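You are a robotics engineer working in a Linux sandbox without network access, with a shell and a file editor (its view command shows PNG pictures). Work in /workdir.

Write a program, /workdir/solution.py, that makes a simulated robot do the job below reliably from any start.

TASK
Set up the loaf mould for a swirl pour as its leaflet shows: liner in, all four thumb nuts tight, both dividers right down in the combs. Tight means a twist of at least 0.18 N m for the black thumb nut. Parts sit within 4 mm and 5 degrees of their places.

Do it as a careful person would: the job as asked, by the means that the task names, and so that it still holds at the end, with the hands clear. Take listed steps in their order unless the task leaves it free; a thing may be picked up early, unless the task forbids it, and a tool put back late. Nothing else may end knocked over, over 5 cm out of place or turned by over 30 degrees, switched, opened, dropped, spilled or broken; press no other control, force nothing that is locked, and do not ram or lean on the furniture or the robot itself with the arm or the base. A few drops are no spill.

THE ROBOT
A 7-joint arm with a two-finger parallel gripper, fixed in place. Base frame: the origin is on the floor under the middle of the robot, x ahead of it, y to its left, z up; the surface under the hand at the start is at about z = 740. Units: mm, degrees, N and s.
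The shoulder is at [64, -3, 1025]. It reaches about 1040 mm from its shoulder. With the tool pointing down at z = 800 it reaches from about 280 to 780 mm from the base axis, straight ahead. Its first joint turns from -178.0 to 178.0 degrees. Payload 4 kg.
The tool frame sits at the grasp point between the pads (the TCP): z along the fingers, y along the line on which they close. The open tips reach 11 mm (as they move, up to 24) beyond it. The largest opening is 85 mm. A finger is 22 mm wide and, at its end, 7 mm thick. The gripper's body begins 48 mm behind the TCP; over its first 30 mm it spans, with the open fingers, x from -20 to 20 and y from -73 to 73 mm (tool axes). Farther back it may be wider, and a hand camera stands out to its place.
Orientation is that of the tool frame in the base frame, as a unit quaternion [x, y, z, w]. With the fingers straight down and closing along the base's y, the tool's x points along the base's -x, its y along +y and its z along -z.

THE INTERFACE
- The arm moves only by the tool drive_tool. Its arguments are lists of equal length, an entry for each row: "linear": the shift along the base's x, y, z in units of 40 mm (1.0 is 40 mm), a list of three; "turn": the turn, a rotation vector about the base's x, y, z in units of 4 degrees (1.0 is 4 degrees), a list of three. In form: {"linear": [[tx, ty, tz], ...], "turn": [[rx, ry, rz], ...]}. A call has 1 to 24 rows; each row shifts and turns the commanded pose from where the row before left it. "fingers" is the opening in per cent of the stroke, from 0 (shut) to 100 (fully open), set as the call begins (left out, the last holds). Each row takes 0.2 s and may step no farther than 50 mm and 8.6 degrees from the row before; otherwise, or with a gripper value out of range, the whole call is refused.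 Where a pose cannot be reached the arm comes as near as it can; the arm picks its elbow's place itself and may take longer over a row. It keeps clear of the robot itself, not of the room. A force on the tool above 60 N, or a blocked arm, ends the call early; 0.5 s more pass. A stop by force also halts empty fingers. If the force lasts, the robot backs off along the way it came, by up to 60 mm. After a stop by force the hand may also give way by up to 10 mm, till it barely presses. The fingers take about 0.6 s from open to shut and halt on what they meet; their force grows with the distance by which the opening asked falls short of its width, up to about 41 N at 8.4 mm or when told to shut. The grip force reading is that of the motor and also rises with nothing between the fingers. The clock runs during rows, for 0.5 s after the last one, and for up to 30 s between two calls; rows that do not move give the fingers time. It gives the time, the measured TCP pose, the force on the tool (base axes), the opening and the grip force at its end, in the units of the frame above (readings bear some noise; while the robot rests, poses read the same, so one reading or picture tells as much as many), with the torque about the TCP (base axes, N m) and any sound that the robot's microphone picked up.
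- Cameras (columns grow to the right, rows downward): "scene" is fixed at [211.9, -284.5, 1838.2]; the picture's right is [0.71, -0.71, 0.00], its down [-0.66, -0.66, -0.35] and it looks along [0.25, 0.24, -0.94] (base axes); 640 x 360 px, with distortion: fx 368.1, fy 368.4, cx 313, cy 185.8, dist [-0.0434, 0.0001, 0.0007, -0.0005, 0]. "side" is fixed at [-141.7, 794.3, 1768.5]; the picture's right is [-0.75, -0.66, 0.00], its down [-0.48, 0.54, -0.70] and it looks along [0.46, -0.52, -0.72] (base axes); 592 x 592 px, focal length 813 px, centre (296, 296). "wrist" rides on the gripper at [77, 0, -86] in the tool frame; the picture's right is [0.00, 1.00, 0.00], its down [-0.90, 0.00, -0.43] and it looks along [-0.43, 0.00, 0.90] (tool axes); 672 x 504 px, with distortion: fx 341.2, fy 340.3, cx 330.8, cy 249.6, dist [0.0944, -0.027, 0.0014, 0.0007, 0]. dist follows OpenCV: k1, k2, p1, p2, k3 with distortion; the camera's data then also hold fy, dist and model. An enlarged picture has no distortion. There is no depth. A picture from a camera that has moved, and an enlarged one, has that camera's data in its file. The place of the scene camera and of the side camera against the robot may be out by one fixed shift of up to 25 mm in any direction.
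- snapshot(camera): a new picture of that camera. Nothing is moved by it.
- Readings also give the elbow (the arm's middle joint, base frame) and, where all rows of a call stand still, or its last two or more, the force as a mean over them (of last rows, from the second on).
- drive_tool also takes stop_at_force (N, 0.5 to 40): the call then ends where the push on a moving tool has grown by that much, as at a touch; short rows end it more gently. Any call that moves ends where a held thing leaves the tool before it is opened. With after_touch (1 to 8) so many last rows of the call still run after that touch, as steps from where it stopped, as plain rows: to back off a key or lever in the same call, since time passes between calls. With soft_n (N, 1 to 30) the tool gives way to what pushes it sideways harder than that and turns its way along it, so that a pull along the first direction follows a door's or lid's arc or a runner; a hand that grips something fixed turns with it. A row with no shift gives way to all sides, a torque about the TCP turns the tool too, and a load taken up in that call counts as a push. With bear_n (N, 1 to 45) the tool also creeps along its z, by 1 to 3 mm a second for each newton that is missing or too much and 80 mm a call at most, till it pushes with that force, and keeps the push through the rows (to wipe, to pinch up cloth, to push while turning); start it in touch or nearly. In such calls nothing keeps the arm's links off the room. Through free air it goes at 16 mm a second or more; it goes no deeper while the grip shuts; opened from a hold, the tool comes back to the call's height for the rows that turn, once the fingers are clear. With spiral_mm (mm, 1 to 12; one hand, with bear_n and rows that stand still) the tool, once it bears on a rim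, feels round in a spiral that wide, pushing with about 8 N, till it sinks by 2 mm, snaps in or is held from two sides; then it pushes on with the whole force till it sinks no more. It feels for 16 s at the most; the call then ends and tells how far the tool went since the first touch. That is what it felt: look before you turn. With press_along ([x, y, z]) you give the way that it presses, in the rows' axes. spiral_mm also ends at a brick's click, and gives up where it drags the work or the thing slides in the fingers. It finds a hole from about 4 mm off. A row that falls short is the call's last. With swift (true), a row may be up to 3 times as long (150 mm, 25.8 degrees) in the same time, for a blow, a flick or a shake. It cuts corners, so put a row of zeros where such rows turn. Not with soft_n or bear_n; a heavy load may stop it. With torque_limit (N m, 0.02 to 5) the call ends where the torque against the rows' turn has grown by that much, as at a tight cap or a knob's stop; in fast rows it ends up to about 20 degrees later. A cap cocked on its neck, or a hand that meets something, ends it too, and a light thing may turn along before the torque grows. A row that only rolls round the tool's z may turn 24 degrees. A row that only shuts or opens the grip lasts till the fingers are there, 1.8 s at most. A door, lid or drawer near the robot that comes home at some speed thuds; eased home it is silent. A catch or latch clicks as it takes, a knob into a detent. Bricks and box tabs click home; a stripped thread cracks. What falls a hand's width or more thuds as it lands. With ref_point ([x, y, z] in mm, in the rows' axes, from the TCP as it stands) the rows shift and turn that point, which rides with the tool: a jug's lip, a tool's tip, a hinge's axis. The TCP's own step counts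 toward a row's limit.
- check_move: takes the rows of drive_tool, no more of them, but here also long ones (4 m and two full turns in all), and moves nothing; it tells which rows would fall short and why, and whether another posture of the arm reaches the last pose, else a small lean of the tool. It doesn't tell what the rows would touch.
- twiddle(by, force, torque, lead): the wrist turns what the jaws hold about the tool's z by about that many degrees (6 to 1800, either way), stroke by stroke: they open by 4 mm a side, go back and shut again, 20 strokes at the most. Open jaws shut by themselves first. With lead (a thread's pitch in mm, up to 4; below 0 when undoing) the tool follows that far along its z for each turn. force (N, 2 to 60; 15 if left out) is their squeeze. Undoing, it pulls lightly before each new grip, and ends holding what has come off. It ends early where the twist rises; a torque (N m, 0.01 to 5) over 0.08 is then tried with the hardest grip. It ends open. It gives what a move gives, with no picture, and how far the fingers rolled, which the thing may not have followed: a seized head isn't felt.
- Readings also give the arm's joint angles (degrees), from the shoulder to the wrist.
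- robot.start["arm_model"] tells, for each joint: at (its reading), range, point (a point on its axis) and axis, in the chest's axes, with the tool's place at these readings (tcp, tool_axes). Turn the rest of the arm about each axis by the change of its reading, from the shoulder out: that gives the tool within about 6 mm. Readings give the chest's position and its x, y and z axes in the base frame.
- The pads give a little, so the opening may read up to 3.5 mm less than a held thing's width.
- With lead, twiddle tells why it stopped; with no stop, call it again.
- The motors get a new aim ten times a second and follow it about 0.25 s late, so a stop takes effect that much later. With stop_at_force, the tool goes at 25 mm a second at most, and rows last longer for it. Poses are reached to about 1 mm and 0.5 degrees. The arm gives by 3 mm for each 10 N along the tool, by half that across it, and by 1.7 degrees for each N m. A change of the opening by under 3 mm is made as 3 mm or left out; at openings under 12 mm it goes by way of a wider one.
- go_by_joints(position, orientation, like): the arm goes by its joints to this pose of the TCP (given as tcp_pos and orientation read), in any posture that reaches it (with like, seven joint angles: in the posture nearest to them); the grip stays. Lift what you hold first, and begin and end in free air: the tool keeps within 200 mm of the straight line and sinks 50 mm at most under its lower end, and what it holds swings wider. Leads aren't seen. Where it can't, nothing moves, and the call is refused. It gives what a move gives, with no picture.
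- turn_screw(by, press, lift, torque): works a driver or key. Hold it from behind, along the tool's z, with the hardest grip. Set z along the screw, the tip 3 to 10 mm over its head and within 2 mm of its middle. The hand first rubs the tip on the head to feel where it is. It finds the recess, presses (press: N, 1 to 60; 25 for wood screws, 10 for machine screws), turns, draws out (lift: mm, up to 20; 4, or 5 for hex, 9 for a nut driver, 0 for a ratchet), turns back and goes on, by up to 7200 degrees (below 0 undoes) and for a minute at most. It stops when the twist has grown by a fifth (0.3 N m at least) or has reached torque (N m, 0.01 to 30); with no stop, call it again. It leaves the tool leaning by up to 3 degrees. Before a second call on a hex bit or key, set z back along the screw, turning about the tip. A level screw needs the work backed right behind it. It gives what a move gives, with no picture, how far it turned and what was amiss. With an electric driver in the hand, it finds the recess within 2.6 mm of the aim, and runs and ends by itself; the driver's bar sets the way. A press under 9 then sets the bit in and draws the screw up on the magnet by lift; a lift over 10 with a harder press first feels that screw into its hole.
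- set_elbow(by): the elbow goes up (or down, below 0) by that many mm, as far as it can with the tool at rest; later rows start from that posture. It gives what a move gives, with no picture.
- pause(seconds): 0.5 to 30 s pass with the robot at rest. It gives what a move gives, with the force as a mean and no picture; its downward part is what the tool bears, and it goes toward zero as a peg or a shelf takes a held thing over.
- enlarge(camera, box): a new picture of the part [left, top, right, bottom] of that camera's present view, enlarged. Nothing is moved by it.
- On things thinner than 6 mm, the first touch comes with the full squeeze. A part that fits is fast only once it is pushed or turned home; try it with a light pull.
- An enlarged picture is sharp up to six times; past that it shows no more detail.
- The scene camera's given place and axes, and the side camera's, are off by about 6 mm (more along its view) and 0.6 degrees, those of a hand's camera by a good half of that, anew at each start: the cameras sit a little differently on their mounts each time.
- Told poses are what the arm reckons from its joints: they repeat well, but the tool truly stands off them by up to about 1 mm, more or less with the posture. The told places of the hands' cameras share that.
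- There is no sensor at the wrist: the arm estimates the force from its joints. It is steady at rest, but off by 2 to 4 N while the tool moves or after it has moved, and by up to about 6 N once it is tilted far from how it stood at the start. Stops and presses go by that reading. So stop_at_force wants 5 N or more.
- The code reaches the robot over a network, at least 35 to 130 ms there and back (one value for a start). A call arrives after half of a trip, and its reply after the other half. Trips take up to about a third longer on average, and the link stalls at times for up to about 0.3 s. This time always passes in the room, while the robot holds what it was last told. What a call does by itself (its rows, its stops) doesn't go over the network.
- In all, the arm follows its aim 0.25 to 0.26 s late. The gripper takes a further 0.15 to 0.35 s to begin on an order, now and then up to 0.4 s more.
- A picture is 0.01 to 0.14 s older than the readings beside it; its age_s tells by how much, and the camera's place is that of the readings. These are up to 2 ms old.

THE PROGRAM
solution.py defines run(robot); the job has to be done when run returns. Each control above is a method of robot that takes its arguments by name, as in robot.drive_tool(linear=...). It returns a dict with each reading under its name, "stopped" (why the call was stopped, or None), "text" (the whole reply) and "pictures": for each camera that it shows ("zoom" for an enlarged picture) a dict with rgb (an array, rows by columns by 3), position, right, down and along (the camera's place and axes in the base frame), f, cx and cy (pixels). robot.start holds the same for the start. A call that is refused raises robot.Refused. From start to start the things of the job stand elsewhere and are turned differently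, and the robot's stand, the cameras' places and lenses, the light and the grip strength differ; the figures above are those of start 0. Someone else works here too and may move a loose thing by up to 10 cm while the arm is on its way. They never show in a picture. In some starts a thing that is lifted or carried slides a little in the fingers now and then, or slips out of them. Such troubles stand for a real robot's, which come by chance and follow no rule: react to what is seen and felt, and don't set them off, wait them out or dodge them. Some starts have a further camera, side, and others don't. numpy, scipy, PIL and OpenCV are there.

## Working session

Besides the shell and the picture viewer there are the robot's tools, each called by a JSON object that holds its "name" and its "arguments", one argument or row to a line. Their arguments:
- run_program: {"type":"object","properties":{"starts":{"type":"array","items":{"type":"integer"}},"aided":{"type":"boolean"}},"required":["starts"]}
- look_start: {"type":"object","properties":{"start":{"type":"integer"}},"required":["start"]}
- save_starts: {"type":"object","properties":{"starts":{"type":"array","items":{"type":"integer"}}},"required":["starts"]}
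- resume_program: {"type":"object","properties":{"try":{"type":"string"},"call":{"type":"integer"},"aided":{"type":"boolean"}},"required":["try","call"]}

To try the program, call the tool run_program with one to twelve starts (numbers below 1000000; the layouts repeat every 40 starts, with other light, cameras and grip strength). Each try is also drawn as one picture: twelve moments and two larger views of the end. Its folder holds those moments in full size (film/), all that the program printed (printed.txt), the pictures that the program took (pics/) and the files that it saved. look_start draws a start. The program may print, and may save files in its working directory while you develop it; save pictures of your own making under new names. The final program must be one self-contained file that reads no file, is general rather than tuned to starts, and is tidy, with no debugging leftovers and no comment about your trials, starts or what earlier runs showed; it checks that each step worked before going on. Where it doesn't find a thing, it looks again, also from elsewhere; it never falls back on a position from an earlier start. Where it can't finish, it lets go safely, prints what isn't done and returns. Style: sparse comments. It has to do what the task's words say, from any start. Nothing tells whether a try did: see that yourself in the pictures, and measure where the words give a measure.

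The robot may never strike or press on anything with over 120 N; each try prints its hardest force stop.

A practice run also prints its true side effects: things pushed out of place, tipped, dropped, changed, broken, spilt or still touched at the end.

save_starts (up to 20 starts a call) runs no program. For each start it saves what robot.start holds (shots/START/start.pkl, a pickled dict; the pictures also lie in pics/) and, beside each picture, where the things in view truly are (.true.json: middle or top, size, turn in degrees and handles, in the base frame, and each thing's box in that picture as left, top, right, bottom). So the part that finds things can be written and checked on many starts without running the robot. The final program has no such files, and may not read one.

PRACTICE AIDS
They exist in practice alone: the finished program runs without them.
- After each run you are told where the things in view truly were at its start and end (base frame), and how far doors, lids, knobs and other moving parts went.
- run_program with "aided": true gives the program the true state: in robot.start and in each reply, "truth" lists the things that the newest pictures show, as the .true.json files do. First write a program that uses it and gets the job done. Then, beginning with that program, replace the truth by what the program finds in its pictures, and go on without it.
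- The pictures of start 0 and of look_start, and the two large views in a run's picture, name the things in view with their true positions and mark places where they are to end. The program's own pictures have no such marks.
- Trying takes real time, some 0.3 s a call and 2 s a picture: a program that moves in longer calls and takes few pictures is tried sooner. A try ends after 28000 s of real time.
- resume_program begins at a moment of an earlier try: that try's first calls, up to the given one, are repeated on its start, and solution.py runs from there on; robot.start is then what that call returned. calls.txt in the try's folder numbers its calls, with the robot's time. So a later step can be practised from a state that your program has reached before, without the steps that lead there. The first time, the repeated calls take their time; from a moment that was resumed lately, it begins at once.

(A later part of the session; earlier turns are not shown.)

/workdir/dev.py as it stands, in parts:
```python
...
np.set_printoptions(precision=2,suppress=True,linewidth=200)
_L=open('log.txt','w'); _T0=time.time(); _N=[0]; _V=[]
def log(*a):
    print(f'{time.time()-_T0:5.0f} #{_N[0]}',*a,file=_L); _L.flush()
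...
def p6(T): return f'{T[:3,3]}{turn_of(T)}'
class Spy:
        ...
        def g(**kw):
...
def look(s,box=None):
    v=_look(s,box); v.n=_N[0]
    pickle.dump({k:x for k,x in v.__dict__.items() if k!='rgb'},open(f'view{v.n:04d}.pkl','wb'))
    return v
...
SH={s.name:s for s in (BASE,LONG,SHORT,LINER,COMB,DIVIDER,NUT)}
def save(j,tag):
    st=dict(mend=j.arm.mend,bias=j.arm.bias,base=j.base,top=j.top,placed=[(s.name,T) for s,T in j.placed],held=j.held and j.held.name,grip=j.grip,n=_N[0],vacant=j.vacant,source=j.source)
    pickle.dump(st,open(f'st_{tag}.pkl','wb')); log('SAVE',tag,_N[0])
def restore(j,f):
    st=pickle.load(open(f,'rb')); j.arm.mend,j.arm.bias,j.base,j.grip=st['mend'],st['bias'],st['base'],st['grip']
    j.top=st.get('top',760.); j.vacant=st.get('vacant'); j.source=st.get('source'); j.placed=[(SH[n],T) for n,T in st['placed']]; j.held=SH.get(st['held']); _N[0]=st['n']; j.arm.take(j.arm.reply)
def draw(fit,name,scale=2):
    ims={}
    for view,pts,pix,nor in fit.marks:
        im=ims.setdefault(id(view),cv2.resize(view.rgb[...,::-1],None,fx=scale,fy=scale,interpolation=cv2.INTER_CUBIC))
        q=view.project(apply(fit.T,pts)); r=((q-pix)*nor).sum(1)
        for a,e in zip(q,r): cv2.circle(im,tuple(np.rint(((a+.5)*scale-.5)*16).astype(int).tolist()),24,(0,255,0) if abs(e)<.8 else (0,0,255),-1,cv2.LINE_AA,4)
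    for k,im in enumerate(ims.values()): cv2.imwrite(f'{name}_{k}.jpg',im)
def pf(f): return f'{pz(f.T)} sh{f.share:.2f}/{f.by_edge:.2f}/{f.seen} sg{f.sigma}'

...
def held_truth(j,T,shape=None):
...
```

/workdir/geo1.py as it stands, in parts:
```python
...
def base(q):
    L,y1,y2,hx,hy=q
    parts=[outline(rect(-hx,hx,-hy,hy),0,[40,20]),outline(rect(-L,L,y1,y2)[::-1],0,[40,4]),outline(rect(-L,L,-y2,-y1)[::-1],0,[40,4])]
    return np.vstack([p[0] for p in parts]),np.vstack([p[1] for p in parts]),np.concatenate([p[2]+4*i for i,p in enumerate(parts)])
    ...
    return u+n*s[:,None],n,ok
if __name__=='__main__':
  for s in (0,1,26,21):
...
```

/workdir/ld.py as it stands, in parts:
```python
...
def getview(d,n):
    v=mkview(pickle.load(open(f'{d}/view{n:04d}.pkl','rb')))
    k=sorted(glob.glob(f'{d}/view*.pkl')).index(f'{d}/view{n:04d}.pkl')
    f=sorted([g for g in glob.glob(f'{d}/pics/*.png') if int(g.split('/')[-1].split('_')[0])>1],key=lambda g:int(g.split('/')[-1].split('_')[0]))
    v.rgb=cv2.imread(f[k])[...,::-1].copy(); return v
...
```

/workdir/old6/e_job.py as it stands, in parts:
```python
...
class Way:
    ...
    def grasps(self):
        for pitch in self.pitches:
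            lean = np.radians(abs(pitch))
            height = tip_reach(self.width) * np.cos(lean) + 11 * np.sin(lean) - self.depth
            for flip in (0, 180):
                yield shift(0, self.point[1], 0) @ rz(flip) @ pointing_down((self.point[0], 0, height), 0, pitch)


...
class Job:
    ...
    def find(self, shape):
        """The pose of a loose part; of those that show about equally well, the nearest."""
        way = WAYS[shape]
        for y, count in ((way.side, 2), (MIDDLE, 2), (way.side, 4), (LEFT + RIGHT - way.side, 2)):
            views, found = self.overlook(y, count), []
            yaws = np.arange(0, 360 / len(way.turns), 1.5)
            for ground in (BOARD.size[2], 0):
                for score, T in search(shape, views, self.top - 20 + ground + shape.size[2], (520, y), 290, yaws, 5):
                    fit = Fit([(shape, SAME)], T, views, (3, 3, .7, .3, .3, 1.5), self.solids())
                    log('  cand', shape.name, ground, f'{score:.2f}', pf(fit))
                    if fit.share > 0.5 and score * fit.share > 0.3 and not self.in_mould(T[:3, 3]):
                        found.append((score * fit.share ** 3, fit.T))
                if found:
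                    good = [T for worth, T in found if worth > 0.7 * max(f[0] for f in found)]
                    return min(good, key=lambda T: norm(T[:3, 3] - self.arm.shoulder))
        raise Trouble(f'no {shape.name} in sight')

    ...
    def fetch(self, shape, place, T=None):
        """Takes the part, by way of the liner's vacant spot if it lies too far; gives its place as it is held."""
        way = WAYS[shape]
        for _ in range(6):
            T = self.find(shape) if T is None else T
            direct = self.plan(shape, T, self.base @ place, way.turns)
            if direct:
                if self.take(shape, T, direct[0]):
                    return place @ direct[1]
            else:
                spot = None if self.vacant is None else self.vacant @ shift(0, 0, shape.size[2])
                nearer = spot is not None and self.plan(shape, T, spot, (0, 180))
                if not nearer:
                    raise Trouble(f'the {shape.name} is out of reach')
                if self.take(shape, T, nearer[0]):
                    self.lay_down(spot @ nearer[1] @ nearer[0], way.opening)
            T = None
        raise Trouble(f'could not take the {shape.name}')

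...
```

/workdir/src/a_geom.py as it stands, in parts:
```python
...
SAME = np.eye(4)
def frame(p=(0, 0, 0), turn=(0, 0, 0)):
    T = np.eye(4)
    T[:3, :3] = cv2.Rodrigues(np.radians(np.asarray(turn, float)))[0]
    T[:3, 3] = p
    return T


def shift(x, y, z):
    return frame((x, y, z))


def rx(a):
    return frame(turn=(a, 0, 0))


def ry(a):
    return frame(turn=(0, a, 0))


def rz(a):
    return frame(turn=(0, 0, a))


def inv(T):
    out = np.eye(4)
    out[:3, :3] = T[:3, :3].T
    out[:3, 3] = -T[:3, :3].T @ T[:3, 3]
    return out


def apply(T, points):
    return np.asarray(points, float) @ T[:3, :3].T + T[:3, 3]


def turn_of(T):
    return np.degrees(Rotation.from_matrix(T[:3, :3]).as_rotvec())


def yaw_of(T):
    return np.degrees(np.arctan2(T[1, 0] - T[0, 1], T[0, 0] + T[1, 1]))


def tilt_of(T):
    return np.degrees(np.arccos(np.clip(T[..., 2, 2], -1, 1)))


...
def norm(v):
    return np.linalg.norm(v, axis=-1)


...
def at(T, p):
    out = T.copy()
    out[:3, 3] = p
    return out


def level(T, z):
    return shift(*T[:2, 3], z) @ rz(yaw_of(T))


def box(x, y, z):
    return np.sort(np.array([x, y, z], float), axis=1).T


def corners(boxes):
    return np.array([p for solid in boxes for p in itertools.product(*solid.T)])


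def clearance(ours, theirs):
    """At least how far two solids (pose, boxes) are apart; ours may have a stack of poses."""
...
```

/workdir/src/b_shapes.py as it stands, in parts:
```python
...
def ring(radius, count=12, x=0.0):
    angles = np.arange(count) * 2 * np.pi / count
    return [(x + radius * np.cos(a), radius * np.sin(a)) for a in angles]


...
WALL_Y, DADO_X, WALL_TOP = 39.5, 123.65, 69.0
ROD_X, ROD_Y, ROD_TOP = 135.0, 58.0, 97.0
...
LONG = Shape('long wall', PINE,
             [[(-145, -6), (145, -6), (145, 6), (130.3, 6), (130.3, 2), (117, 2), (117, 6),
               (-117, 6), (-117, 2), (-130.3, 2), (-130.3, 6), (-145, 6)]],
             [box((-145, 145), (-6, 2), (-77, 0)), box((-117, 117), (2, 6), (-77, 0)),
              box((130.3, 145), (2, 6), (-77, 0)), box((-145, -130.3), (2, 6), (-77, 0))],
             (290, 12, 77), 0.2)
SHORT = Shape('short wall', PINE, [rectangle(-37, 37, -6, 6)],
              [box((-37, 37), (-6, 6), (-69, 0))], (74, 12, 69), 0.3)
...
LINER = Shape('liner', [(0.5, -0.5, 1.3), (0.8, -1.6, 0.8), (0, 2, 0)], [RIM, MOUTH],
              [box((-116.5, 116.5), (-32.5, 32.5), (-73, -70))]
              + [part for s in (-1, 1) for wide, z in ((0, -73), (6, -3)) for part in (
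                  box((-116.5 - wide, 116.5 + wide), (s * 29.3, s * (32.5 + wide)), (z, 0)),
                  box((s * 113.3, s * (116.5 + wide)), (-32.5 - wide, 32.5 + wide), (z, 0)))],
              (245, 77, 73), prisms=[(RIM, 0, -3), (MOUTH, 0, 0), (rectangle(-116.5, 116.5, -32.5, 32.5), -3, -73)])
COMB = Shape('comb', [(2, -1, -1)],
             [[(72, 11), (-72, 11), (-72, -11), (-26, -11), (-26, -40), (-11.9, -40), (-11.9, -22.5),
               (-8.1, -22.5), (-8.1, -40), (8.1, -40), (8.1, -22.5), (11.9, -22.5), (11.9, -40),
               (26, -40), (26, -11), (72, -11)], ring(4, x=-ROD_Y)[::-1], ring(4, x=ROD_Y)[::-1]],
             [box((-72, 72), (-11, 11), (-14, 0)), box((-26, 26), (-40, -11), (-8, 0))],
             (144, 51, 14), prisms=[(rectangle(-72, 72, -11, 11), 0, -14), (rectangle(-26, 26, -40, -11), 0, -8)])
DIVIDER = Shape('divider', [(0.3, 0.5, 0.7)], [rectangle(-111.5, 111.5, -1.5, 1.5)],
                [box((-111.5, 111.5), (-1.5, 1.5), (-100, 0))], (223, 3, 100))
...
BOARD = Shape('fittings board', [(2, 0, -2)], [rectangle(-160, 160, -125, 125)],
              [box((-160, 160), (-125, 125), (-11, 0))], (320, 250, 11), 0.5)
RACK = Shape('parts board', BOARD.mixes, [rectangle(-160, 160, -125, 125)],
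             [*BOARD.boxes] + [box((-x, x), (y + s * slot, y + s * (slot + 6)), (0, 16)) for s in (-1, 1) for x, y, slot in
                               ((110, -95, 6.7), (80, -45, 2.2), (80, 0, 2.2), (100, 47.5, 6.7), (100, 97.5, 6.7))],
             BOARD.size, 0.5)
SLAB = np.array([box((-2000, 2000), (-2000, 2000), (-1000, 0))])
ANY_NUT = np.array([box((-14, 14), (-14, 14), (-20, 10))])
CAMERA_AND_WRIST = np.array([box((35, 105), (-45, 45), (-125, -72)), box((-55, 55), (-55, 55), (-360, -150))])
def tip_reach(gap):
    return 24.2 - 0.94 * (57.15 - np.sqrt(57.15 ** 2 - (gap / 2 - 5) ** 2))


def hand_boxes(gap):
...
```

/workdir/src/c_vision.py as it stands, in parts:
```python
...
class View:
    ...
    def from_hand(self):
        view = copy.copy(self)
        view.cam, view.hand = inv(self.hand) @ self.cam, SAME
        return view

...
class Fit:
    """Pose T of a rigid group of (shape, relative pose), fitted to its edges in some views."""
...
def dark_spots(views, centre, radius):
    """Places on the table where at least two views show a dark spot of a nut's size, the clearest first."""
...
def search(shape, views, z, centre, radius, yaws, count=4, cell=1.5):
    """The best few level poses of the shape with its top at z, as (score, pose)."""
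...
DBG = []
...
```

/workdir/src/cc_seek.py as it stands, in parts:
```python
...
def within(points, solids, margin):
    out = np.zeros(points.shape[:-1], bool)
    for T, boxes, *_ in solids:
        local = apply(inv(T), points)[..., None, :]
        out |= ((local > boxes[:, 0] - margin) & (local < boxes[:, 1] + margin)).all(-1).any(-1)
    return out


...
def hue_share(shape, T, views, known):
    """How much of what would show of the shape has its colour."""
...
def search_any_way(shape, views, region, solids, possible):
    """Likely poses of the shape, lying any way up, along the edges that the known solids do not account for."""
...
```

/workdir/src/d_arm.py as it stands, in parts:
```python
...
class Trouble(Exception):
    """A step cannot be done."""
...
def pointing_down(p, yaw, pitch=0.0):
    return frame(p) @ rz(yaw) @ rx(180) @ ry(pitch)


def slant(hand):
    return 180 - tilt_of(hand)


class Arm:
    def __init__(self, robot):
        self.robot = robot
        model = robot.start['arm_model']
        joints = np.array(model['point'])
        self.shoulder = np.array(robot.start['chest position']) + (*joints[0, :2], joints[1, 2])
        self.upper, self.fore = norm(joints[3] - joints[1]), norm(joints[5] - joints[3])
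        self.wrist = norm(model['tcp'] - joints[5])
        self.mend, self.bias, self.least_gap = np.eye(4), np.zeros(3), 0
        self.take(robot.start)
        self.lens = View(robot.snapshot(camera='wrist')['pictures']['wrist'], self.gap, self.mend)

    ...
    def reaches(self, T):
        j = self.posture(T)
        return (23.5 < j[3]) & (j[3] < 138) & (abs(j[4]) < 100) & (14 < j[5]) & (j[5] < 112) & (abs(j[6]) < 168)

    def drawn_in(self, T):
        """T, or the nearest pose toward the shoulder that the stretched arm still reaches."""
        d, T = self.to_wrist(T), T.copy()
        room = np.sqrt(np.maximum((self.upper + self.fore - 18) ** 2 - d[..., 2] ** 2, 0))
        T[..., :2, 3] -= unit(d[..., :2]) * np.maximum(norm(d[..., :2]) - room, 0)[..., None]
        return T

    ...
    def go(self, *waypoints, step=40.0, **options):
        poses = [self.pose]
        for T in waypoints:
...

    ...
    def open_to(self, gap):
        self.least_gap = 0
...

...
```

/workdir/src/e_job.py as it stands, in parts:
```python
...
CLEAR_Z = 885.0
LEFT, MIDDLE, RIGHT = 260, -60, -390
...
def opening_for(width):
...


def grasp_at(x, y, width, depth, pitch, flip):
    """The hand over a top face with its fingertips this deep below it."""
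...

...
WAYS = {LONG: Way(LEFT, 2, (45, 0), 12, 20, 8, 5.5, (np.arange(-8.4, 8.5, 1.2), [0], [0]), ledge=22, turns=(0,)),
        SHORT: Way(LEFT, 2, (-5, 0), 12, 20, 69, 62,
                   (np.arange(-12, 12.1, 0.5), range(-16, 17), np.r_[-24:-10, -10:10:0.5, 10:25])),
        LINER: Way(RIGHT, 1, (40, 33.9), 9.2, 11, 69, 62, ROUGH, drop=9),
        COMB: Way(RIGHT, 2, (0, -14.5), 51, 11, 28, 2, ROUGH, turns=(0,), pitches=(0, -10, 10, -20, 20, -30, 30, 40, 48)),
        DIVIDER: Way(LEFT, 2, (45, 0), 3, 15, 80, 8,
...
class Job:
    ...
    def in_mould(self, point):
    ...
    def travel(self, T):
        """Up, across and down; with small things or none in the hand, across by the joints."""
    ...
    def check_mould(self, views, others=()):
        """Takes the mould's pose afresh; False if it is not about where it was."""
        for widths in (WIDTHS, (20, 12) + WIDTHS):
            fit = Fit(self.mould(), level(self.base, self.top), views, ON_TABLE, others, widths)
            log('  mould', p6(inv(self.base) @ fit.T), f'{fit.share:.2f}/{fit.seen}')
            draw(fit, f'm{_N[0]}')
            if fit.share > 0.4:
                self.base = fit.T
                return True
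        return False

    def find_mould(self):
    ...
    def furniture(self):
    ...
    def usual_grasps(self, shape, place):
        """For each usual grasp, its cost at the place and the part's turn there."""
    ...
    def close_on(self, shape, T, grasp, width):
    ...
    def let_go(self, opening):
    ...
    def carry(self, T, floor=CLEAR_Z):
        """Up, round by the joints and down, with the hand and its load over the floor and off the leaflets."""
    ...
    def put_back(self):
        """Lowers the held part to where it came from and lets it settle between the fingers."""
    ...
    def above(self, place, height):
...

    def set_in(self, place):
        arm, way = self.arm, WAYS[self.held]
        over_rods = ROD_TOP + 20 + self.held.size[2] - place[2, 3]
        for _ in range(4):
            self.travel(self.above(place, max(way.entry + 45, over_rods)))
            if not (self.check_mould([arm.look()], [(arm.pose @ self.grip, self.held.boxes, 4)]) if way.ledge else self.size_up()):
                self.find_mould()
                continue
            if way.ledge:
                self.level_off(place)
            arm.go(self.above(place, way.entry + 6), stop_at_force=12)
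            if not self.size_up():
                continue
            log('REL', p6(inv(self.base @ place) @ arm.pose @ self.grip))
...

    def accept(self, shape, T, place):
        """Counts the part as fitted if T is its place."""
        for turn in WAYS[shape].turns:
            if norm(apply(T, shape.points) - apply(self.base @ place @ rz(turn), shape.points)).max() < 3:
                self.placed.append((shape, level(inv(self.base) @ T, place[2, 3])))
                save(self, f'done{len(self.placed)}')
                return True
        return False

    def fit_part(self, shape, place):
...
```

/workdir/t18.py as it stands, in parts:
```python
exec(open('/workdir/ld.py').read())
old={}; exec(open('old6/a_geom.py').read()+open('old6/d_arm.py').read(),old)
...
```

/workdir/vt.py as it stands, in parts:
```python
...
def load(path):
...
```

```bash
cd /workdir; cat > src/ee_rescue.py <<'E'


# ---------------------------------------------------------------- parts that have fallen or lie awkwardly

BACK = 60
PAD = np.array([(x, 0, -z) for x in range(-10, 11, 2) for z in range(1, 36, 2)])
PINCHES = {LONG: [(box((-145, 145), (-6, 6), (-77, 0)), axis) for axis in (1, 2)],
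           SHORT: [(SHORT.boxes[0], axis) for axis in range(3)],
           LINER: [(box((-113, 113), (s * 29.3, s * 38.5), (-14, 0)), 1) for s in (-1, 1)]
           + [(box((s * 113.3, s * 122.5), (-29, 29), (-14, 0)), 0) for s in (-1, 1)]
           + [(box((-116.5, 116.5), (-32.5, 32.5), (-73, -3)), 1)]
           + [(box((s * 105, s * 120), (-32.5, 32.5), (-73, 0)), 2) for s in (-1, 1)],
           COMB: [(box((-26, 26), (-40, 11), (-8, 0)), axis) for axis in (1, 2)] + [(COMB.boxes[0], 2)]
           + [(box((s * 26, s * 72), (-11, 11), (-14, 0)), 1) for s in (-1, 1)],
           DIVIDER: []}
# The turns in which a part stays put on the table, each with a cost for the risk that it topples.
RESTS = {LONG: [(SAME, 2), (rx(90), 0), (rx(-90), 0), (ry(90), 8), (ry(-90), 8), (ry(180), 2)],
         SHORT: [(SAME, 1), (rx(90), 0), (rx(-90), 0), (ry(90), 1), (ry(-90), 1), (ry(180), 1)],
         LINER: [(SAME, 0), (rx(85.1), 0), (rx(-85.1), 0), (ry(85.1), 3), (ry(-85.1), 3)],
         COMB: [(SAME, 0), (rx(-90), 1), (ry(90), 6), (ry(-90), 6), (ry(180), 0)],
         DIVIDER: []}


def swept_hand(width):
    """The hand open on its way in, and all but shut on this width."""
    coming = np.concatenate([hand_boxes(opening_for(width)), CAMERA_AND_WRIST])
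    coming[:, 0, 2] -= BACK
    return np.concatenate([coming, hand_boxes(width + 3)[2:]])


def any_grasps(shape):
    """(grasp, width, cost) for the ways to pinch the part; small pads far from its middle cost most."""
    for (lo, hi), axis in PINCHES[shape]:
        y, width = np.eye(3)[axis], (hi - lo)[axis]
        hand = swept_hand(width)
        for z in [s * e for e in np.delete(np.eye(3), axis, 0) for s in (-1, 1)]:
            face = frame((lo + hi + z * (hi - lo)) / 2)
            face[:3, :3] = np.c_[np.cross(y, z), y, z]
            length, _, deep = abs((hi - lo) @ face[:3, :3])
            places = np.linspace(-1, 1, 2 * int(np.sqrt(length) / 2.5) + 1) * max(length / 2 - 10, 0) * (length > 25)
            for x, depth, pitch, flip in itertools.product(set(places), {min(d, deep - 1.5) for d in (8, 12, 22)},
                                                           range(-60, 61, 15), (0, 180)):
                grasp = face @ grasp_at(x, 0, width, depth, pitch, flip)
                pad = apply(grasp, PAD + (0, 0, tip_reach(width)))
                pad = pad[((pad > lo) & (pad < hi)).all(1)]
                if len(pad) > 12 and clearance((grasp, hand), (SAME, shape.boxes)) > 1:
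                    yield grasp, width, (norm(pad.mean(0) - shape.middle[:3, 3]) + 40) / np.sqrt(4 * len(pad))


class Rescue:
    """Gets a part into its usual grasp from wherever it lies, if need be by setting it down better in between."""

    def __init__(self, job, shape, place):
        self.job, self.arm, self.shape, self.place = job, job.arm, shape, place
        self.spots, self.failed = [], []
        self.sides = shape.flips[:2 if shape in (LONG, SHORT, DIVIDER) else 1]
        self.usual = [(side, *option) for side in self.sides for option in job.usual_grasps(shape, place)]
        options = [(side @ grasp, WAYS[shape].width, cost / 300) for side, cost, _, grasp in self.usual]
        self.grasps, self.widths, self.costs = (np.array(column) for column in zip(*options, *any_grasps(shape)))

    def solids(self):
        return self.job.solids() + [(T, shape.boxes, 0) for shape, T in self.job.loose]

    def things(self):
        return self.job.furniture() + self.solids() + [(frame(p), ANY_NUT) for p in self.spots]

    def floor(self, *poses):
        parts = self.job.loose + [(self.shape, T) for T in poses]
        return max([CLEAR_Z] + [apply(T, corners(shape.boxes))[:, 2].max() + 25 for shape, T in parts])

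    def possible(self, shape, poses):
        """Which poses leave the part in front of the leaflets and out of the table, the mould and its like."""
        job = self.job
        table, leaflets, _, *boards = job.furniture()
        ok = (inv(leaflets[0]) @ poses @ shape.middle)[:, 2, 3] > 0
        for thing in [table, *boards, *job.solids(), *[(T, s.boxes) for s, T in job.loose if s is shape]]:
            ok[ok] = clearance((poses[ok], shape.boxes), thing) > -5
        return ok

    def missing(self, shape):
        return WAYS[shape].count - sum(s is shape for s, _ in self.job.placed + self.job.loose)

    def admit(self, shape, guesses, views):
        """Enters the parts that show at any of these poses in the stock."""
        solids = self.solids() + self.job.furniture()[3:]
        for fit in sorted((fit_any_way(shape, T, views, solids) for T in guesses), key=lambda fit: -fit.worth):
            hue = hue_share(shape, fit.T, views, solids)
            ok = (self.missing(shape) and fit.share > 0.66 and fit.worth > 25 and self.possible(shape, fit.T[None])[0]
                  and hue_share(shape, fit.T, views, solids) > 0.6)
            if fit.share > .6: log('  stock' if ok else '     no', shape.name, f'{fit.worth:.0f} {fit.share:.2f}/{fit.seen} hue {hue:.2f}', p6(fit.T @ shape.middle), held_truth(self.job, fit.T, shape) if ok else '')
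            if ok:
                self.job.loose.append((shape, fit.T))

    def take_stock(self, y):
        """Finds the mould and the loose parts in this stretch of the table, any way up."""
        job, arm, views = self.job, self.arm, []
        stands = [(x, aside, pitch) for (x, pitch), order in (((-110, 22), 1), ((40, 10), -1)) for aside in (-130, 0, 130)[::order]]
        for x, aside, pitch in stands:
            job.carry(arm.drawn_in(pointing_down((job.base[0, 3] + x, y + aside, 1060), 0, pitch)), self.floor())
            views.append(arm.look())
        if not job.check_mould(views):
            job.find_mould()
        self.sort_out(views, np.array([job.base[0, 3], y]))

    def sort_out(self, views, centre):
        job = self.job
        job.loose = []
        homes = {LEFT: job.boards[RACK][1, 3], RIGHT: job.boards[BOARD][1, 3]}
        kinds = [shape for shape, way in WAYS.items() if shape is self.shape or abs(homes[way.side] - centre[1]) < 330]
        for shape in filter(self.missing, kinds):
            found = search(shape, views, job.top - 20 + BOARD.size[2] + shape.size[2], centre, 330,
                           np.arange(0, 360 / len(WAYS[shape].turns), 1.5), 3)
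            self.admit(shape, [T for score, T in found if score > 0.3], views)
        region = shift(*centre, job.top - 20), np.array([box((-260, 260), (-330, 330), (-4, 300))])
        for shape in kinds:
            before = np.inf
            while 0 < self.missing(shape) < before:
                before = self.missing(shape)
                self.admit(shape, search_any_way(shape, views, region, self.solids() + job.furniture()[3:],
                                                 lambda poses: self.possible(shape, poses)), views)
        self.spots = [p for p in dark_spots(views, centre, 330) if not within(p, self.solids(), 12)]
        log('  spots', *self.spots)

    def room(self, hands, widths):
        """How far the hand keeps off everything in each of these poses, and on its way there; negative out of reach."""
        arm, (table, *others) = self.arm, self.things()
        hovers, room = hands @ shift(0, 0, -BACK), np.full(len(hands), -9.0)
        ok = slant(hands) < 95
        for poses in (hands, hovers, shift(0, 0, 60) @ hands, arm.drawn_in(shift(0, 0, 220) @ hands)):
            ok[ok] = arm.reaches(poses[ok]) if ok.any() else []
        room[ok] = 6
        for width in set(widths):
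            for thing in [table] + others:
                for poses, boxes in ((hands, swept_hand(width)), (shift(0, 0, 45) @ hovers, swept_hand(85))):
                    some = (room > 0) & (widths == width)
                    room[some] = np.minimum(room[some], clearance((poses[some], boxes), thing))
        return room

    def cost_at(self, T):
        """What each grasp costs on the part at T."""
        room = self.room(T @ self.grasps, self.widths)
        return np.where(room > 0.3, self.costs + 4 / np.maximum(room, 0.3), np.inf)

    def rests(self):
        """(pose, risk) for each way that the part can be set down: before the mould, behind it and on the board."""
        job, shape, things = self.job, self.shape, self.things()[1:]
        front = min(apply(T, corners(board.boxes))[:, 0].min() for board, T in job.boards.items())
        things.append((shift(front - 10, 0, 0) @ ry(90), SLAB))
        table = at(job.base, (*job.base[:2, 3], job.top - 20))[:3, 3]
        areas = [[table + (s * x, y, 0) for x in range(100, 170, 10) for y in range(-90, 91, 30)] for s in (-1, 1)]
        areas.append([job.boards[BOARD][:3, 3] + (x, y, 0) for x in range(-90, 91, 30) for y in range(-30, 61, 30)])
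        for (turn, risk), yaw, area in itertools.product(RESTS[shape], range(0, 360, 30), areas):
            T = rz(yaw_of(job.base) + yaw) @ turn @ inv(shape.middle)
            poses = np.array([frame(p - (0, 0, apply(T, corners(shape.boxes))[:, 2].min())) @ T for p in area])
            room = np.min([clearance((shift(0, 0, 9 * (area is areas[2])) @ poses, shape.boxes), thing)
                           for thing in things if area is not areas[2] or thing[0] is not job.boards[BOARD]], 0)
            extent = abs(apply(inv(job.boards[BOARD]) @ poses[room.argmax()], corners(shape.boxes))[:, :2]).max(0)
            if room.max() > 10 and (area is not areas[2] or (extent < (155, 120)).all()):
                yield poses[room.argmax()], risk + 40 / room.max()

    def plan(self, T):
        """The best grasp (its number) at T, and the rests with what is still to do from each; None if there is none."""
        here, usual = self.cost_at(T), len(self.usual)
        for hand in self.failed:
            here[norm((T @ self.grasps - hand)[:, :3, 3]) < 25] += 20
        onward, rests = np.where(np.arange(len(here)) < usual, 0, np.inf), []
        if here[:usual].min() > 12 and here[usual:].min(initial=np.inf) < np.inf:
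            poses, risks = zip(*self.rests())
            costs = np.array([self.cost_at(pose) for pose in poses])
            for _ in range(4):
                to_go = risks + (costs + onward).min(1)
                onward[usual:] = (costs - self.costs + to_go[:, None] + 6).min(0, where=costs < np.inf, initial=np.inf)[usual:]
            rests = [(cost, pose) for cost, pose in zip(to_go, poses) if cost < np.inf]
        best = (here + onward).argmin()
        log('  plan', (here < np.inf).sum(), 'of', len(here), 'rests', len(rests), 'best', best, f'usual {best < usual} {here[best]:.1f}+{onward[best]:.1f} w{self.widths[best]} slant {slant(T @ self.grasps[best]):.0f}', p6(inv(self.shape.middle) @ self.grasps[best]))
        return (best, rests) if (here + onward)[best] < np.inf else None

    def look_closer(self, T, best):
        """The part's pose as seen on the way in to this grasp; None if it is not there."""
        job, arm, hand = self.job, self.arm, T @ self.grasps[best]
        job.carry(hand @ shift(0, 0, -BACK), self.floor(T))
        arm.open_to(85)
        views = [arm.look()]
        arm.go(hand @ shift(0, 0, -35), fingers=opening_for(self.widths[best]) / 0.85, stop_at_force=10)
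        views.append(arm.look())
        fit = fit_any_way(self.shape, T, views, self.solids() + job.furniture()[3:], (2, 2, 2, 1, 1, 1))
        log('closer', p6(inv(T @ self.shape.middle) @ fit.T @ self.shape.middle), [(round(f.worth), f.seen) for f in DBG], f'{fit.share:.2f}', held_truth(job, fit.T, self.shape))
        draw(fit, f'c{_N[0]}', 1)
        return fit.T if fit.share > 0.5 else None

    def in_hand(self, views):
        """Measures how the part sits in the fingers."""
        job = self.job
        fits = [Fit([(self.shape.wire, job.grip)], shift(x, 0, z) @ ry(pitch), [view.from_hand() for view in views],
                    (2, .3, 2, .5, 3, .5))
                for x, z in [(0, 0)] + ring(6, 4) for pitch in (0, -3, 3, -7, 7, -12, 12, -18, 18, -26, 26)]
        fit = max(fits, key=lambda fit: fit.worth - 0.3 * (norm(fit.T[:3, 3]) + tilt_of(fit.T)))
        log('in hand', p6(fit.T), f'{fit.share:.2f}/{fit.seen}', held_truth(job, self.arm.pose @ fit.T @ job.grip))
        draw(fit, f'i{_N[0]}', 1)
        if fit.share > 0.5:
            job.grip = fit.T @ job.grip

    def set_down(self, rests, width):
        """Sets the held part down on the best of the rests that the hand can get to; gives its pose, or None."""
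        job, arm = self.job, self.arm
        poses = np.array([pose for _, pose in rests])
        for _ in range(3):
            room = self.room(poses @ inv(job.grip), np.full(len(poses), width))
            costs = np.where(room > 0, [cost for cost, _ in rests] + 4 / np.maximum(room, 0.3), np.inf)
            if costs.min() == np.inf:
                break
            T, views = poses[costs.argmin()], []
            log('rest', p6(T @ self.shape.middle), f'{costs.min():.1f} room {room[costs.argmin()]:.1f} slant {slant(T @ inv(job.grip)):.0f}')
            job.carry(shift(0, 0, 60) @ T @ inv(job.grip), self.floor())
            for height in (60, 25):
                arm.go(shift(0, 0, height) @ T @ inv(job.grip), stop_at_force=10)
                views.append(arm.look())
            self.in_hand(views)
            hand = T @ inv(job.grip)
            if self.room(hand[None], np.array([width]))[0] > -2:
                arm.go(shift(0, 0, 8) @ hand, stop_at_force=10)
                arm.go(shift(0, 0, -8) @ hand, stop_at_force=6, step=2)
                log('down', p6(inv(T) @ arm.pose @ job.grip))
                job.let_go(opening_for(width))
                arm.go(hand @ shift(0, 0, -BACK))
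                return T
        job.put_back()
        return None

    def choose(self, y):
        """Takes stock till a part of the kind shows that can be taken; the highest of those that have strayed first."""
        job, shape, seen = self.job, self.shape, False
        for y in (y, WAYS[shape].side, job.base[1, 3], LEFT + RIGHT - WAYS[shape].side):
            self.take_stock(y)
            parts = [T for s, T in job.loose if s is shape]
            for T in sorted(parts, key=lambda T: (abs(T[2, 2]) > 0.995 and not job.in_mould(T[:3, 3]), -(T @ shape.middle)[2, 3])):
                seen, stock = True, job.loose
                job.loose = [part for part in stock if part[1] is not T]
                if self.in_place(T) or self.plan(T):
                    return T
                job.loose = stock
        raise Trouble(f'the {shape.name} lies where the hand cannot take it' if seen else f'no {shape.name} in sight')

    def in_place(self, T):
        return next((T @ side for side in self.sides if self.job.is_at(self.shape, T @ side, self.place)), None) is not None

    def fetch(self, y):
        """Gives the part's place as it is held, or None if it has fallen right into that place."""
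        job, arm, shape, T = self.job, self.arm, self.shape, None
        for _ in range(12):
            T = self.choose(y) if T is None else T
            if any(job.accept(shape, T @ side, self.place) for side in self.sides):
                return None
            y, plan = T[1, 3], self.plan(T)
            if plan is None:
                job.loose.append((shape, T))
                T = None
                continue
            best, rests = plan
            grasp, width, seen = self.grasps[best], self.widths[best], self.look_closer(T, best)
            if seen is not None and norm(((seen - T) @ grasp)[:3, 3]) < 8 and norm(turn_of(seen @ inv(T))) < 8:
                if job.close_on(shape, seen, grasp, width):
                    if best < len(self.usual):
                        side, _, turn, grasp = self.usual[best]
                        job.grip, goal = inv(grasp), self.place @ rz(turn)
                        job.carry(job.above(goal, job.over_rods(goal)), self.floor())
                        return goal
                    T = self.set_down(rests, width)
                    continue
                seen = None
            arm.go(T @ grasp @ shift(0, 0, -BACK))
            if seen is None:
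                self.failed.append(T @ grasp)
                job.loose.append((shape, T))
            T = seen
        raise Trouble(f'could not take the {shape.name}')
E
python3 - <<'E'
def sub(f,a,b):
    s=open(f).read(); assert s.count(a)==1,(f,a,s.count(a)); open(f,'w').write(s.replace(a,b))
J='/workdir/src/e_job.py'
sub(J,'''    def accept(self, shape, T, place):
        """Counts the part as fitted if T is its place."""
        for turn in WAYS[shape].turns:
            if norm(apply(T, shape.points) - apply(self.base @ place @ rz(turn), shape.points)).max() < 3:
                self.placed.append((shape, level(inv(self.base) @ T, place[2, 3])))
                save(self, f'done{len(self.placed)}')
                return True
        return False
''','''    def is_at(self, shape, T, place):
        return any(norm(apply(T - self.base @ place @ rz(turn), shape.points)).max() < 3 for turn in WAYS[shape].turns)

    def accept(self, shape, T, place):
        """Counts the part as fitted if T is its place."""
        if not self.is_at(shape, T, place):
            return False
        self.placed.append((shape, level(inv(self.base) @ T, place[2, 3])))
        save(self, f'done{len(self.placed)}')
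        return True
''')
sub(J,'''    def set_in(self, place):
        arm, way = self.arm, WAYS[self.held]
        over_rods = ROD_TOP + 20 + self.held.size[2] - place[2, 3]
        for _ in range(4):
            self.travel(self.above(place, max(way.entry + 45, over_rods)))
''','''    def over(self, place):
        return self.above(place, max(WAYS[self.held].entry + 45, ROD_TOP + 20 + self.held.size[2] - place[2, 3]))

    def set_in(self, place):
        arm, way = self.arm, WAYS[self.held]
        for _ in range(4):
            self.travel(self.over(place))
''')
sub('/workdir/src/ee_rescue.py',"job.carry(job.above(goal, job.over_rods(goal)), self.floor())","job.carry(job.over(goal), self.floor())")
sub('/workdir/src/ee_rescue.py',"        return next((T @ side for side in self.sides if self.job.is_at(self.shape, T @ side, self.place)), None) is not None","        return any(self.job.is_at(self.shape, T @ side, self.place) for side in self.sides)")
D='/workdir/dev.py'
sub(D,"vacant=j.vacant,","boards={s.name:T for s,T in j.boards.items()},")
sub(D,"j.vacant=st.get('vacant');","j.boards={s:st['boards'][s.name] for s in (BOARD,RACK)};")
E
ls src; cat > t19.py <<'E'
# offline stock + plan on the deliberate drops
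exec(open('/workdir/ld.py').read())
import sys
src=open('/workdir/dev.py').read().replace("_L=open('log.txt','w')","_L=sys.stdout"); exec(src)
def mkarm(s):
    st=pickle.load(open(f'/workdir/shots/{s%40}/start.pkl','rb')); a=Arm.__new__(Arm); model=st['arm_model']; joints=np.array(model['point'])
    a.shoulder=np.array(st['chest position'])+(*joints[0,:2],joints[1,2]); a.upper,a.fore=norm(joints[3]-joints[1]),norm(joints[5]-joints[3]); a.wrist=norm(model['tcp']-joints[5]); return a
class R: pass
LW=lambda s: shift(0,s*WALL_Y,WALL_TOP)@rz(90+90*s)
P={LONG:LW(1),SHORT:shift(DADO_X,0,69)@rz(90),LINER:shift(0,0,73),COMB:shift(ROD_X,0,83)@rz(-90),DIVIDER:shift(0,10,103)}
def mkjob(f):
    d=pickle.load(open(f,'rb')); s=int(re.search(r'start(\d+)',f)[1])
    j=Job.__new__(Job); j.arm=mkarm(s); j.arm.robot=R(); j.arm.robot.truth=d['truth']; j.base=d['base']; j.top=j.base[2,3]; j.placed=[(SH[n],T) for n,T in d['placed']]; j.loose=[]; j.held=None
    c=f'/workdir/v/boards{s}.pkl'
    if not os.path.exists(c):
        fs=sorted(glob.glob(os.path.dirname(f)+'/view*.pkl')); views=[getview(os.path.dirname(f),int(g[-8:-4])) for g in fs]; out={}
        for shape,y in ((RACK,LEFT),(BOARD,RIGHT)):
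            vs=sorted([v for v in views if v.hand[2,3]>1030],key=lambda v:abs(v.hand[1,3]-y))[:4]
            _,T=search(shape,vs,751,(500,y),220,np.arange(-45,45,1.5),1)[0]; fit=Fit([(shape,SAME)],T,vs,(3,3,.3,.1,.1,2)); print(shape.name,pf(fit))
            out[shape.name]=fit.T if fit.share>.35 else shift(j.base[0,3],j.base[1,3]+(325 if y>0 else -325),751)
        pickle.dump(out,open(c,'wb'))
    b=pickle.load(open(c,'rb')); j.boards={s:b[s.name] for s in (BOARD,RACK)}
    return j,d
if __name__=='__main__':
  for f in sorted(glob.glob(sys.argv[1])):
    j,d=mkjob(f); shape=SH[d['shape']]; views=[getview(os.path.dirname(f),n) for n in d['views']]
    print('=====',f[14:-4],shape.name); r=Rescue(j,shape,P[shape]); log('grasps',len(r.grasps))
    r.sort_out(views,d['c']); pickle.dump(([(s.name,T) for s,T in j.loose],r.spots),open(f+'.stock','wb'))
    stock=j.loose
    for s,T in stock:
        if s is shape:
            j.loose=[p for p in stock if p[1] is not T]; r.plan(T)
E
export OMP_NUM_THREADS=1 OPENBLAS_NUM_THREADS=1; timeout 550 python3 t19.py 'runs/030_start61/drop*.pkl' 2>&1 | cut -c1-200
```

```text
a_geom.py
b_shapes.py
c_vision.py
cc_seek.py
d_arm.py
e_job.py
ee_rescue.py
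f_nuts.py
g_run.py
parts board [503.16 304.84 751.67 y-6.91 t0.01] sh0.73/0.76/374 sg[0.1  0.09 0.16 0.09 0.08 0.04]
fittings board [465.59 -351.93 751.29 y3.01 t0.13] sh0.63/0.65/371 sg[0.1  0.13 0.17 0.09 0.08 0.05]
===== 61/drop0059 long wall
    2 #0 grasps 2836
    5 #0   stock long wall 328 0.92/779 hue 0.94 [433.1   51.36 798.79][ -0.01  -0.08 -71.97] TRUTH [ 0.3 -0.2 -0.8] tilt 0/0.1 yaw -72.0
    9 #0   stock liner 183 0.80/616 hue 0.91 [ 461.63 -277.51  787.5 ][-0.08 -0.21  3.14] TRUTH [-0.7 -0.5 -0.5] tilt 0/0.2 yaw -87.0
   13 #0   stock comb 110 0.80/364 hue 0.92 [ 549.67 -369.79  758.7 ][1.74 0.49 2.75] TRUTH [-0.7 -1.2 -0.7] tilt 0/1.8 yaw -87.0
   13 #0   stock comb 70 0.72/325 hue 0.75 [ 383.92 -378.9   758.18][ 1.23 -0.65  3.41] TRUTH [ 0.1 -0.1 -0.2] tilt 0/1.4 yaw -87.0
   25 #0   spots
   25 #0   plan 554 of 2836 rests 0 best 0 usual True 0.9+0.0 w12.0 slant 0 [45.    0.   42.69][180.   0.   0.]
===== 61/drop0092 comb
   25 #0 grasps 2178
   28 #0   stock liner 298 0.84/863 hue 0.90 [ 461.32 -272.14  787.55][ 0.03 -0.07  1.45] TRUTH [-0.3 -0.9 -0.6] tilt 0/0.1 yaw -89.0
   31 #0   stock comb 129 0.71/616 hue 0.92 [ 549.39 -369.55  757.93][ 1.21 -0.02  2.93] TRUTH [-0.4 -0.4  0.1] tilt 0/1.2 yaw -87.0
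   42 #0      no comb 60 0.65/404 hue 0.89 [ 549.33 -369.31  764.06][ -4.8  174.98  -3.57] 
   42 #0   spots [ 444.   -475.78  757.  ] [ 510.   -437.78  757.  ]
/workdir/src/ee_rescue.py:172: RuntimeWarning: invalid value encountered in subtract
  onward[usual:] = (costs - self.costs + to_go[:, None] + 6).min(0, where=costs < np.inf, initial=np.inf)[usual:]
   49 #0   plan 128 of 2178 rests 119 best 2045 usual False 8.7+8.7 w22.0 slant 1 [55.5 14.5 22.9][180.   0.   0.]
===== 61/drop0125 short wall
   50 #0 grasps 2684
   53 #0   stock long wall 410 0.94/943 hue 0.95 [433.19  51.31 798.95][  0.03  -0.18 -71.95] TRUTH [ 0.2 -0.3 -1. ] tilt 0/0.2 yaw -72.0
   53 #0   stock long wall 102 0.92/239 hue 0.91 [514.93 403.23 789.94][ 1.16 -0.34 -7.01] TRUTH [ 0.2 -1.2 -0.9] tilt 0/1.2 yaw -7.0
   55 #0   stock short wall 144 0.92/341 hue 1.00 [556.02 203.02 786.2 ][ -0.24   0.31 173.22] TRUTH [ 0.   0.  -1.2] tilt 0/0.3 yaw -97.0
   55 #0      no short wall 1 1.00/2 hue 0.00 [624.94 391.5  784.41][  0.22   0.19 172.27] 
   56 #0   stock divider 132 1.00/263 hue 0.96 [497.66 262.47 800.72][  0.25   2.74 173.13] TRUTH [-0.4  0.4  0.3] tilt 2/1.8 yaw -7.0
   57 #0   stock divider 91 0.87/244 hue 0.94 [503.2  307.2  800.82][  0.25   2.58 173.19] TRUTH [0.2 0.2 0.2] tilt 2/1.7 yaw -7.0
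   60 #0   stock short wall 154 0.89/397 hue 1.00 [645.73   5.38 746.62][-88.51 -22.06  21.82] TRUTH [-0.8  0.6  0. ] tilt 90/90.5 yaw 116.0
   60 #0      no short wall 152 0.88/397 hue 1.00 [645.69   5.38 746.63][  27.69 -112.17 -111.16] 
   61 #0   spots
   61 #0   plan 203 of 2684 rests 0 best 0 usual True 0.7+0.0 w12.0 slant 0 [-5.    0.   38.69][180.   0.   0.]
   72 #0   plan 47 of 2684 rests 196 best 72 usual False 7.5+8.6 w74.0 slant 45 [  0.   -13.88  24.5 ][-100.84  100.84   41.77]
```

```bash
cd /workdir; export OMP_NUM_THREADS=1 OPENBLAS_NUM_THREADS=1; sed -i 's/onward\[usual:\] = (costs - self.costs + to_go\[:, None\] + 6).min(0, where=costs < np.inf, initial=np.inf)\[usual:\]/onward[usual:] = (costs - self.costs + to_go[:, None] + 6).min(0)[usual:]/' src/ee_rescue.py; sed -i 's/to_go = risks + (costs + onward).min(1)/to_go = np.array(risks) + (costs + onward).min(1)/' src/ee_rescue.py; (timeout 560 python3 t19.py 'runs/030_start6[468]/drop*.pkl' > v/a.txt 2>&1 & timeout 560 python3 t19.py 'runs/030_start7*/drop*.pkl' > v/b.txt 2>&1; wait); cat v/a.txt v/b.txt | python3 -c "
import sys,re
cur=''
for l in sys.stdin:
    if l.startswith('====='): cur=l.split(None,2)[2].strip(); print(l.strip())
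    elif ('stock '+cur in l) or 'plan' in l or 'Error' in l or 'Warn' in l or ('no '+cur in l and float(re.search(r'(-?\d+) \d\.\d\d/',l)[1])>20): print(re.sub(r'\s+',' ',l).replace('#0 ','')[:170])
    elif 'stock' in l:
        e=max(abs(float(x)) for x in re.search(r'TRUTH \[(.*?)\]',l)[1].split())
        if e>4: print('FALSE?',re.sub(r'\s+',' ',l)[:150])
"
```

```text
===== 64/drop0107 long wall
 5 no long wall 143 0.88/376 hue 1.00 [599.06 -59.79 790.47][118.15 135.41 0.74] 
 28 no long wall 244 0.92/575 hue 0.99 [529.78 -68.62 792.53][-13.56 11.82 -81.54] 
 28 no long wall 216 0.85/621 hue 0.97 [530.14 -68.41 793.71][-110.36 -126.39 17.76] 
===== 64/drop0140 liner
 34 stock liner 208 0.76/814 hue 0.95 [ 552.84 -269.68 792.38][ -2.08 -15.24 163.66] TRUTH [ 0. -0.8 0.5] tilt 13/10.6 yaw -106.0 
 38 plan 762 of 3696 rests 0 best 1 usual True 0.9+0.0 w9.2 slant 11 [-40. 33.9 49.7][ 0. 180. 0.] 
===== 64/drop0173 divider
 46 stock divider 123 0.99/252 hue 0.67 [546.01 263.69 800.51][ 0.04 2.67 178.05] TRUTH [-0. 0.7 0.5] tilt 2/1.7 yaw -2.0 
 73 stock divider 138 0.90/343 hue 0.83 [498.08 139.31 824.5 ][ -19.62 -112.11 123.59] TRUTH [-0. -0.5 0.4] tilt 84/84.7 yaw -18.0 
 74 plan 2 of 4 rests 0 best 0 usual True 0.9+0.0 w3 slant 2 [45. 0. 59.1][180. 0. 0.] 
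 74 plan 1 of 4 rests 0 best 0 usual True 0.9+0.0 w3 slant 85 [45. 0. 59.1][180. 0. 0.] 
===== 66/drop0157 short wall
 78 stock short wall 160 0.94/361 hue 0.98 [563.46 102.18 785.53][ -0.03 -0.29 174.33] TRUTH [ 0.3 1.2 -0.5] tilt 0/0.2 yaw -96.0 
 83 stock short wall 111 0.94/252 hue 0.95 [518.18 -7.03 798.04][ -11.82 -175.83 3.89] TRUTH [ 0. -1. 0.1] tilt 5/175.5 yaw -98.0 
 83 plan 164 of 2684 rests 0 best 0 usual True 0.7+0.0 w12.0 slant 0 [-5. 0. 38.69][180. 0. 0.] 
 83 plan 46 of 2684 rests 0 best 2 usual True 0.7+0.0 w12.0 slant 5 [ 5. 0. -38.69][ 0. 0. -180.] 
===== 66/drop0190 liner
 113 stock liner 328 0.92/778 hue 0.95 [ 506.24 -129.89 798.71][ 3.9 3.36 83.64] TRUTH [-1.1 0.1 0.3] tilt 5/4.7 yaw 174.0 
 113 no liner 109 0.64/792 hue 0.88 [ 503.25 -134.97 803.6 ][ -6.07 7.93 -96.04] 
 121 plan 294 of 3696 rests 50 best 567 usual False 9.0+9.6 w9.2 slant 5 [ 0. 33.9 52.7][ 0. 180. 0.] 
===== 66/drop0223 divider
 125 stock divider 99 0.99/200 hue 0.62 [508.64 207.97 800.2 ][ 0.13 3.67 174.54] TRUTH [-0.5 2. 0.7] tilt 2/2.4 yaw -5.0 
 139 stock divider 118 0.88/311 hue 0.92 [371.87 -43.42 741.27][-74.28 -61.89 61.35] TRUTH [-1.5 0.3 -0.4] tilt 90/90.5 yaw -100.0 
 139 no divider 28 0.61/244 hue 0.97 [ 718.24 -286.38 826.13][117.26 117.37 19.05] 
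 140 plan 2 of 4 rests 0 best 0 usual True 0.9+0.0 w3 slant 2 [45. 0. 59.1][180. 0. 0.] 
 140 plan 0 of 4 rests 0 best 0 usual True inf+0.0 w3 slant 90 [45. 0. 59.1][180. 0. 0.] 
===== 68/drop0059 long wall
 145 stock long wall 128 0.95/282 hue 0.84 [475.89 239.77 789.4 ][ 0.56 -0.23 3.28] TRUTH [ 1.1 0.2 -0.4] tilt 0/0.6 yaw 3.0 
FALSE?  147 #0 stock short wall 38 0.68/213 hue 0.97 [419.13 29.2 784.47][-0.77 2. 2.93] TRUTH [2.2 7.7 1.7] tilt 12/2.1 yaw -87.0 
 167 stock long wall 317 0.85/900 hue 0.99 [492.61 57.69 829.45][117.35 -18.97 -38.76] TRUTH [ 0.3 -0.5 -0.3] tilt 115/115.0 yaw -31.0 
 183 plan 306 of 2836 rests 0 best 0 usual True 0.9+0.0 w12.0 slant 1 [45. 0. 42.69][180. 0. 0.] 
 190 plan 227 of 2836 rests 88 best 1154 usual False 7.6+10.7 w12.0 slant 60 [-112.5 0. -38.12][ -90. 0. -155.88] 
===== 68/drop0092 liner
 224 stock liner 248 0.82/779 hue 0.93 [ 480.85 -374.82 792.18][ -2.28 -15.5 163.05] TRUTH [ 0.1 -1. 0.6] tilt 11/10.9 yaw -106.0 
 224 no liner 202 0.76/775 hue 0.92 [ 480.75 -374.68 792.3 ][ -2.19 -15.66 162.99] 
 225 plan 756 of 3696 rests 0 best 1 usual True 0.9+0.0 w9.2 slant 11 [-40. 33.9 49.7][ 0. 180. 0.] 
===== 68/drop0125 long wall
 252 stock long wall 386 0.92/928 hue 0.98 [455.79 -11.42 843.95][ -74.89 -148.12 -30.9 ] TRUTH [0.2 0.4 0.1] tilt 24/156.2 yaw -51.0 
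 253 stock long wall 215 0.73/942 hue 0.96 [519.52 34.58 801.26][175.38 -31.81 -0.34] TRUTH [ 0.3 -0.5 -0.8] tilt 178/178.2 yaw -20.0 
 269 plan 508 of 2836 rests 0 best 3 usual True 1.0+0.0 w12.0 slant 24 [ 45. 0. -42.69][-0. -0. 0.] 
 269 plan 155 of 2836 rests 0 best 3 usual True 1.0+0.0 w12.0 slant 2 [ 45. 0. -42.69][-0. -0. 0.] 
===== 70/drop0290 comb
 6 stock comb 84 0.75/335 hue 0.91 [ 514. -416.23 757.78][0.54 0.28 1.77] TRUTH [-1. -0.7 0.2] tilt 0/0.6 yaw -88.0 
 20 no comb 70 0.61/611 hue 0.66 [ 416.39 -135.76 838.83][ 0.77 0.02 -2.6 ] 
 20 no comb 24 0.63/180 hue 0.82 [ 503.33 -352.66 852.45][ 1.43 -152.91 -93.04] 
 29 plan 251 of 2178 rests 0 best 0 usual True 1.4+0.0 w51.0 slant 1 [ 0. 0. 16.62][180. 0. 0.] 
===== 70/drop0323 divider
 31 stock divider 102 0.96/219 hue 0.96 [493.8 258.5 801.03][ 0.07 2.56 172.95] TRUTH [ 0.7 0.6 -0.1] tilt 2/1.7 yaw -7.0 
 41 stock divider 129 0.76/502 hue 0.99 [423.92 76.12 832.44][ 28.77 133.37 32.17] TRUTH [ 0.3 0. -1. ] tilt 48/132.5 yaw -35.0 
 42 plan 2 of 4 rests 0 best 0 usual True 0.9+0.0 w3 slant 2 [45. 0. 59.1][180. 0. 0.] 
 42 plan 0 of 4 rests 0 best 0 usual True inf+0.0 w3 slant 132 [45. 0. 59.1][180. 0. 0.] 
===== 74/drop0059 long wall
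 47 stock long wall 307 0.91/758 hue 0.99 [495.34 -70.2 798.94][ -0.02 0.07 -68.31] TRUTH [ 0.1 0.7 -0.9] tilt 0/0.1 yaw -68.0 
 68 plan 457 of 2836 rests 0 best 0 usual True 0.9+0.0 w12.0 slant 0 [45. 0. 42.69][180. 0. 0.] 
===== 74/drop0092 comb
 123 stock comb 185 0.78/656 hue 0.88 [522.95 -90.22 820.67][-7.15 55.65 12.41] TRUTH [ 1.2 -0. 0.5] tilt 56/56.0 yaw -76.0 
/workdir/src/ee_rescue.py:172: RuntimeWarning: invalid value encountered in subtract 
 146 plan 82 of 2178 rests 132 best 1584 usual False 7.5+9.4 w22.0 slant 11 [-49. 14.5 19.68][ 0. 135. 0.] 
===== 74/drop0125 short wall
 153 stock short wall 150 0.96/328 hue 1.00 [622.8 95.4 786.63][ 0.07 -0.4 1.89] TRUTH [ 1.2 0.6 -1.6] tilt 0/0.4 yaw -88.0 
 176 stock short wall 165 0.90/414 hue 0.95 [514.17 -6.74 794.94][ 6.2 177.67 24.69] TRUTH [-0.9 -0.2 -0.1] tilt 16/164.2 yaw -94.0 
 176 plan 106 of 2684 rests 0 best 0 usual True 0.7+0.0 w12.0 slant 0 [-5. 0. 38.69][180. 0. 0.] 
 189 plan 54 of 2684 rests 168 best 1496 usual False 3.6+8.6 w12.0 slant 16 [ -9. 0. -36.69][ -0. 0. -180.] 
===== 78/drop0161 short wall
 194 stock short wall 139 0.88/362 hue 1.00 [638.9 152.11 785.37][ 0.43 -0.02 172.41] TRUTH [-1. -1. -0.4] tilt 0/0.3 yaw -98.0 
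 194 no short wall 23 0.88/60 hue 0.95 [ 542.33 -185.93 783.95][-1.18 -1.2 89.83] 
 201 stock short wall 116 0.85/333 hue 0.93 [591.9 102.15 767.7 ][52.69 87.63 92.06] TRUTH [0.2 0.2 1.4] tilt 89/87.7 yaw -97.0 
 201 plan 161 of 2684 rests 0 best 0 usual True 0.7+0.0 w12.0 slant 0 [-5. 0. 38.69][180. 0. 0.] 
 201 plan 0 of 2684 rests 0 best 0 usual True inf+0.0 w12.0 slant 88 [-5. 0. 38.69][180. 0. 0.] 
===== 78/drop0194 liner
 233 stock liner 379 0.91/916 hue 0.94 [ 581.91 -182.06 796.37][ -0.07 -0.07 -90.38] TRUTH [-1.1 1.1 -0.4] tilt 0/0.1 yaw 180.0 
 242 plan 272 of 3696 rests 56 best 807 usual False 7.4+8.8 w9.2 slant 0 [51.5 33.9 48.2][ 0. 180. 0.] 
===== 78/drop0227 divider
 246 stock divider 69 0.86/194 hue 0.71 [586.06 256.44 800.55][ 0.25 2.99 173.22] TRUTH [-0.9 -0.6 0.5] tilt 2/2.0 yaw -7.0 
 261 no divider 218 0.95/489 hue 0.89 [546.42 64.46 832.21][-142.25 70.41 -45.88] 
 262 plan 2 of 4 rests 0 best 0 usual True 0.9+0.0 w3 slant 2 [45. 0. 59.1][180. 0. 0.] 
```

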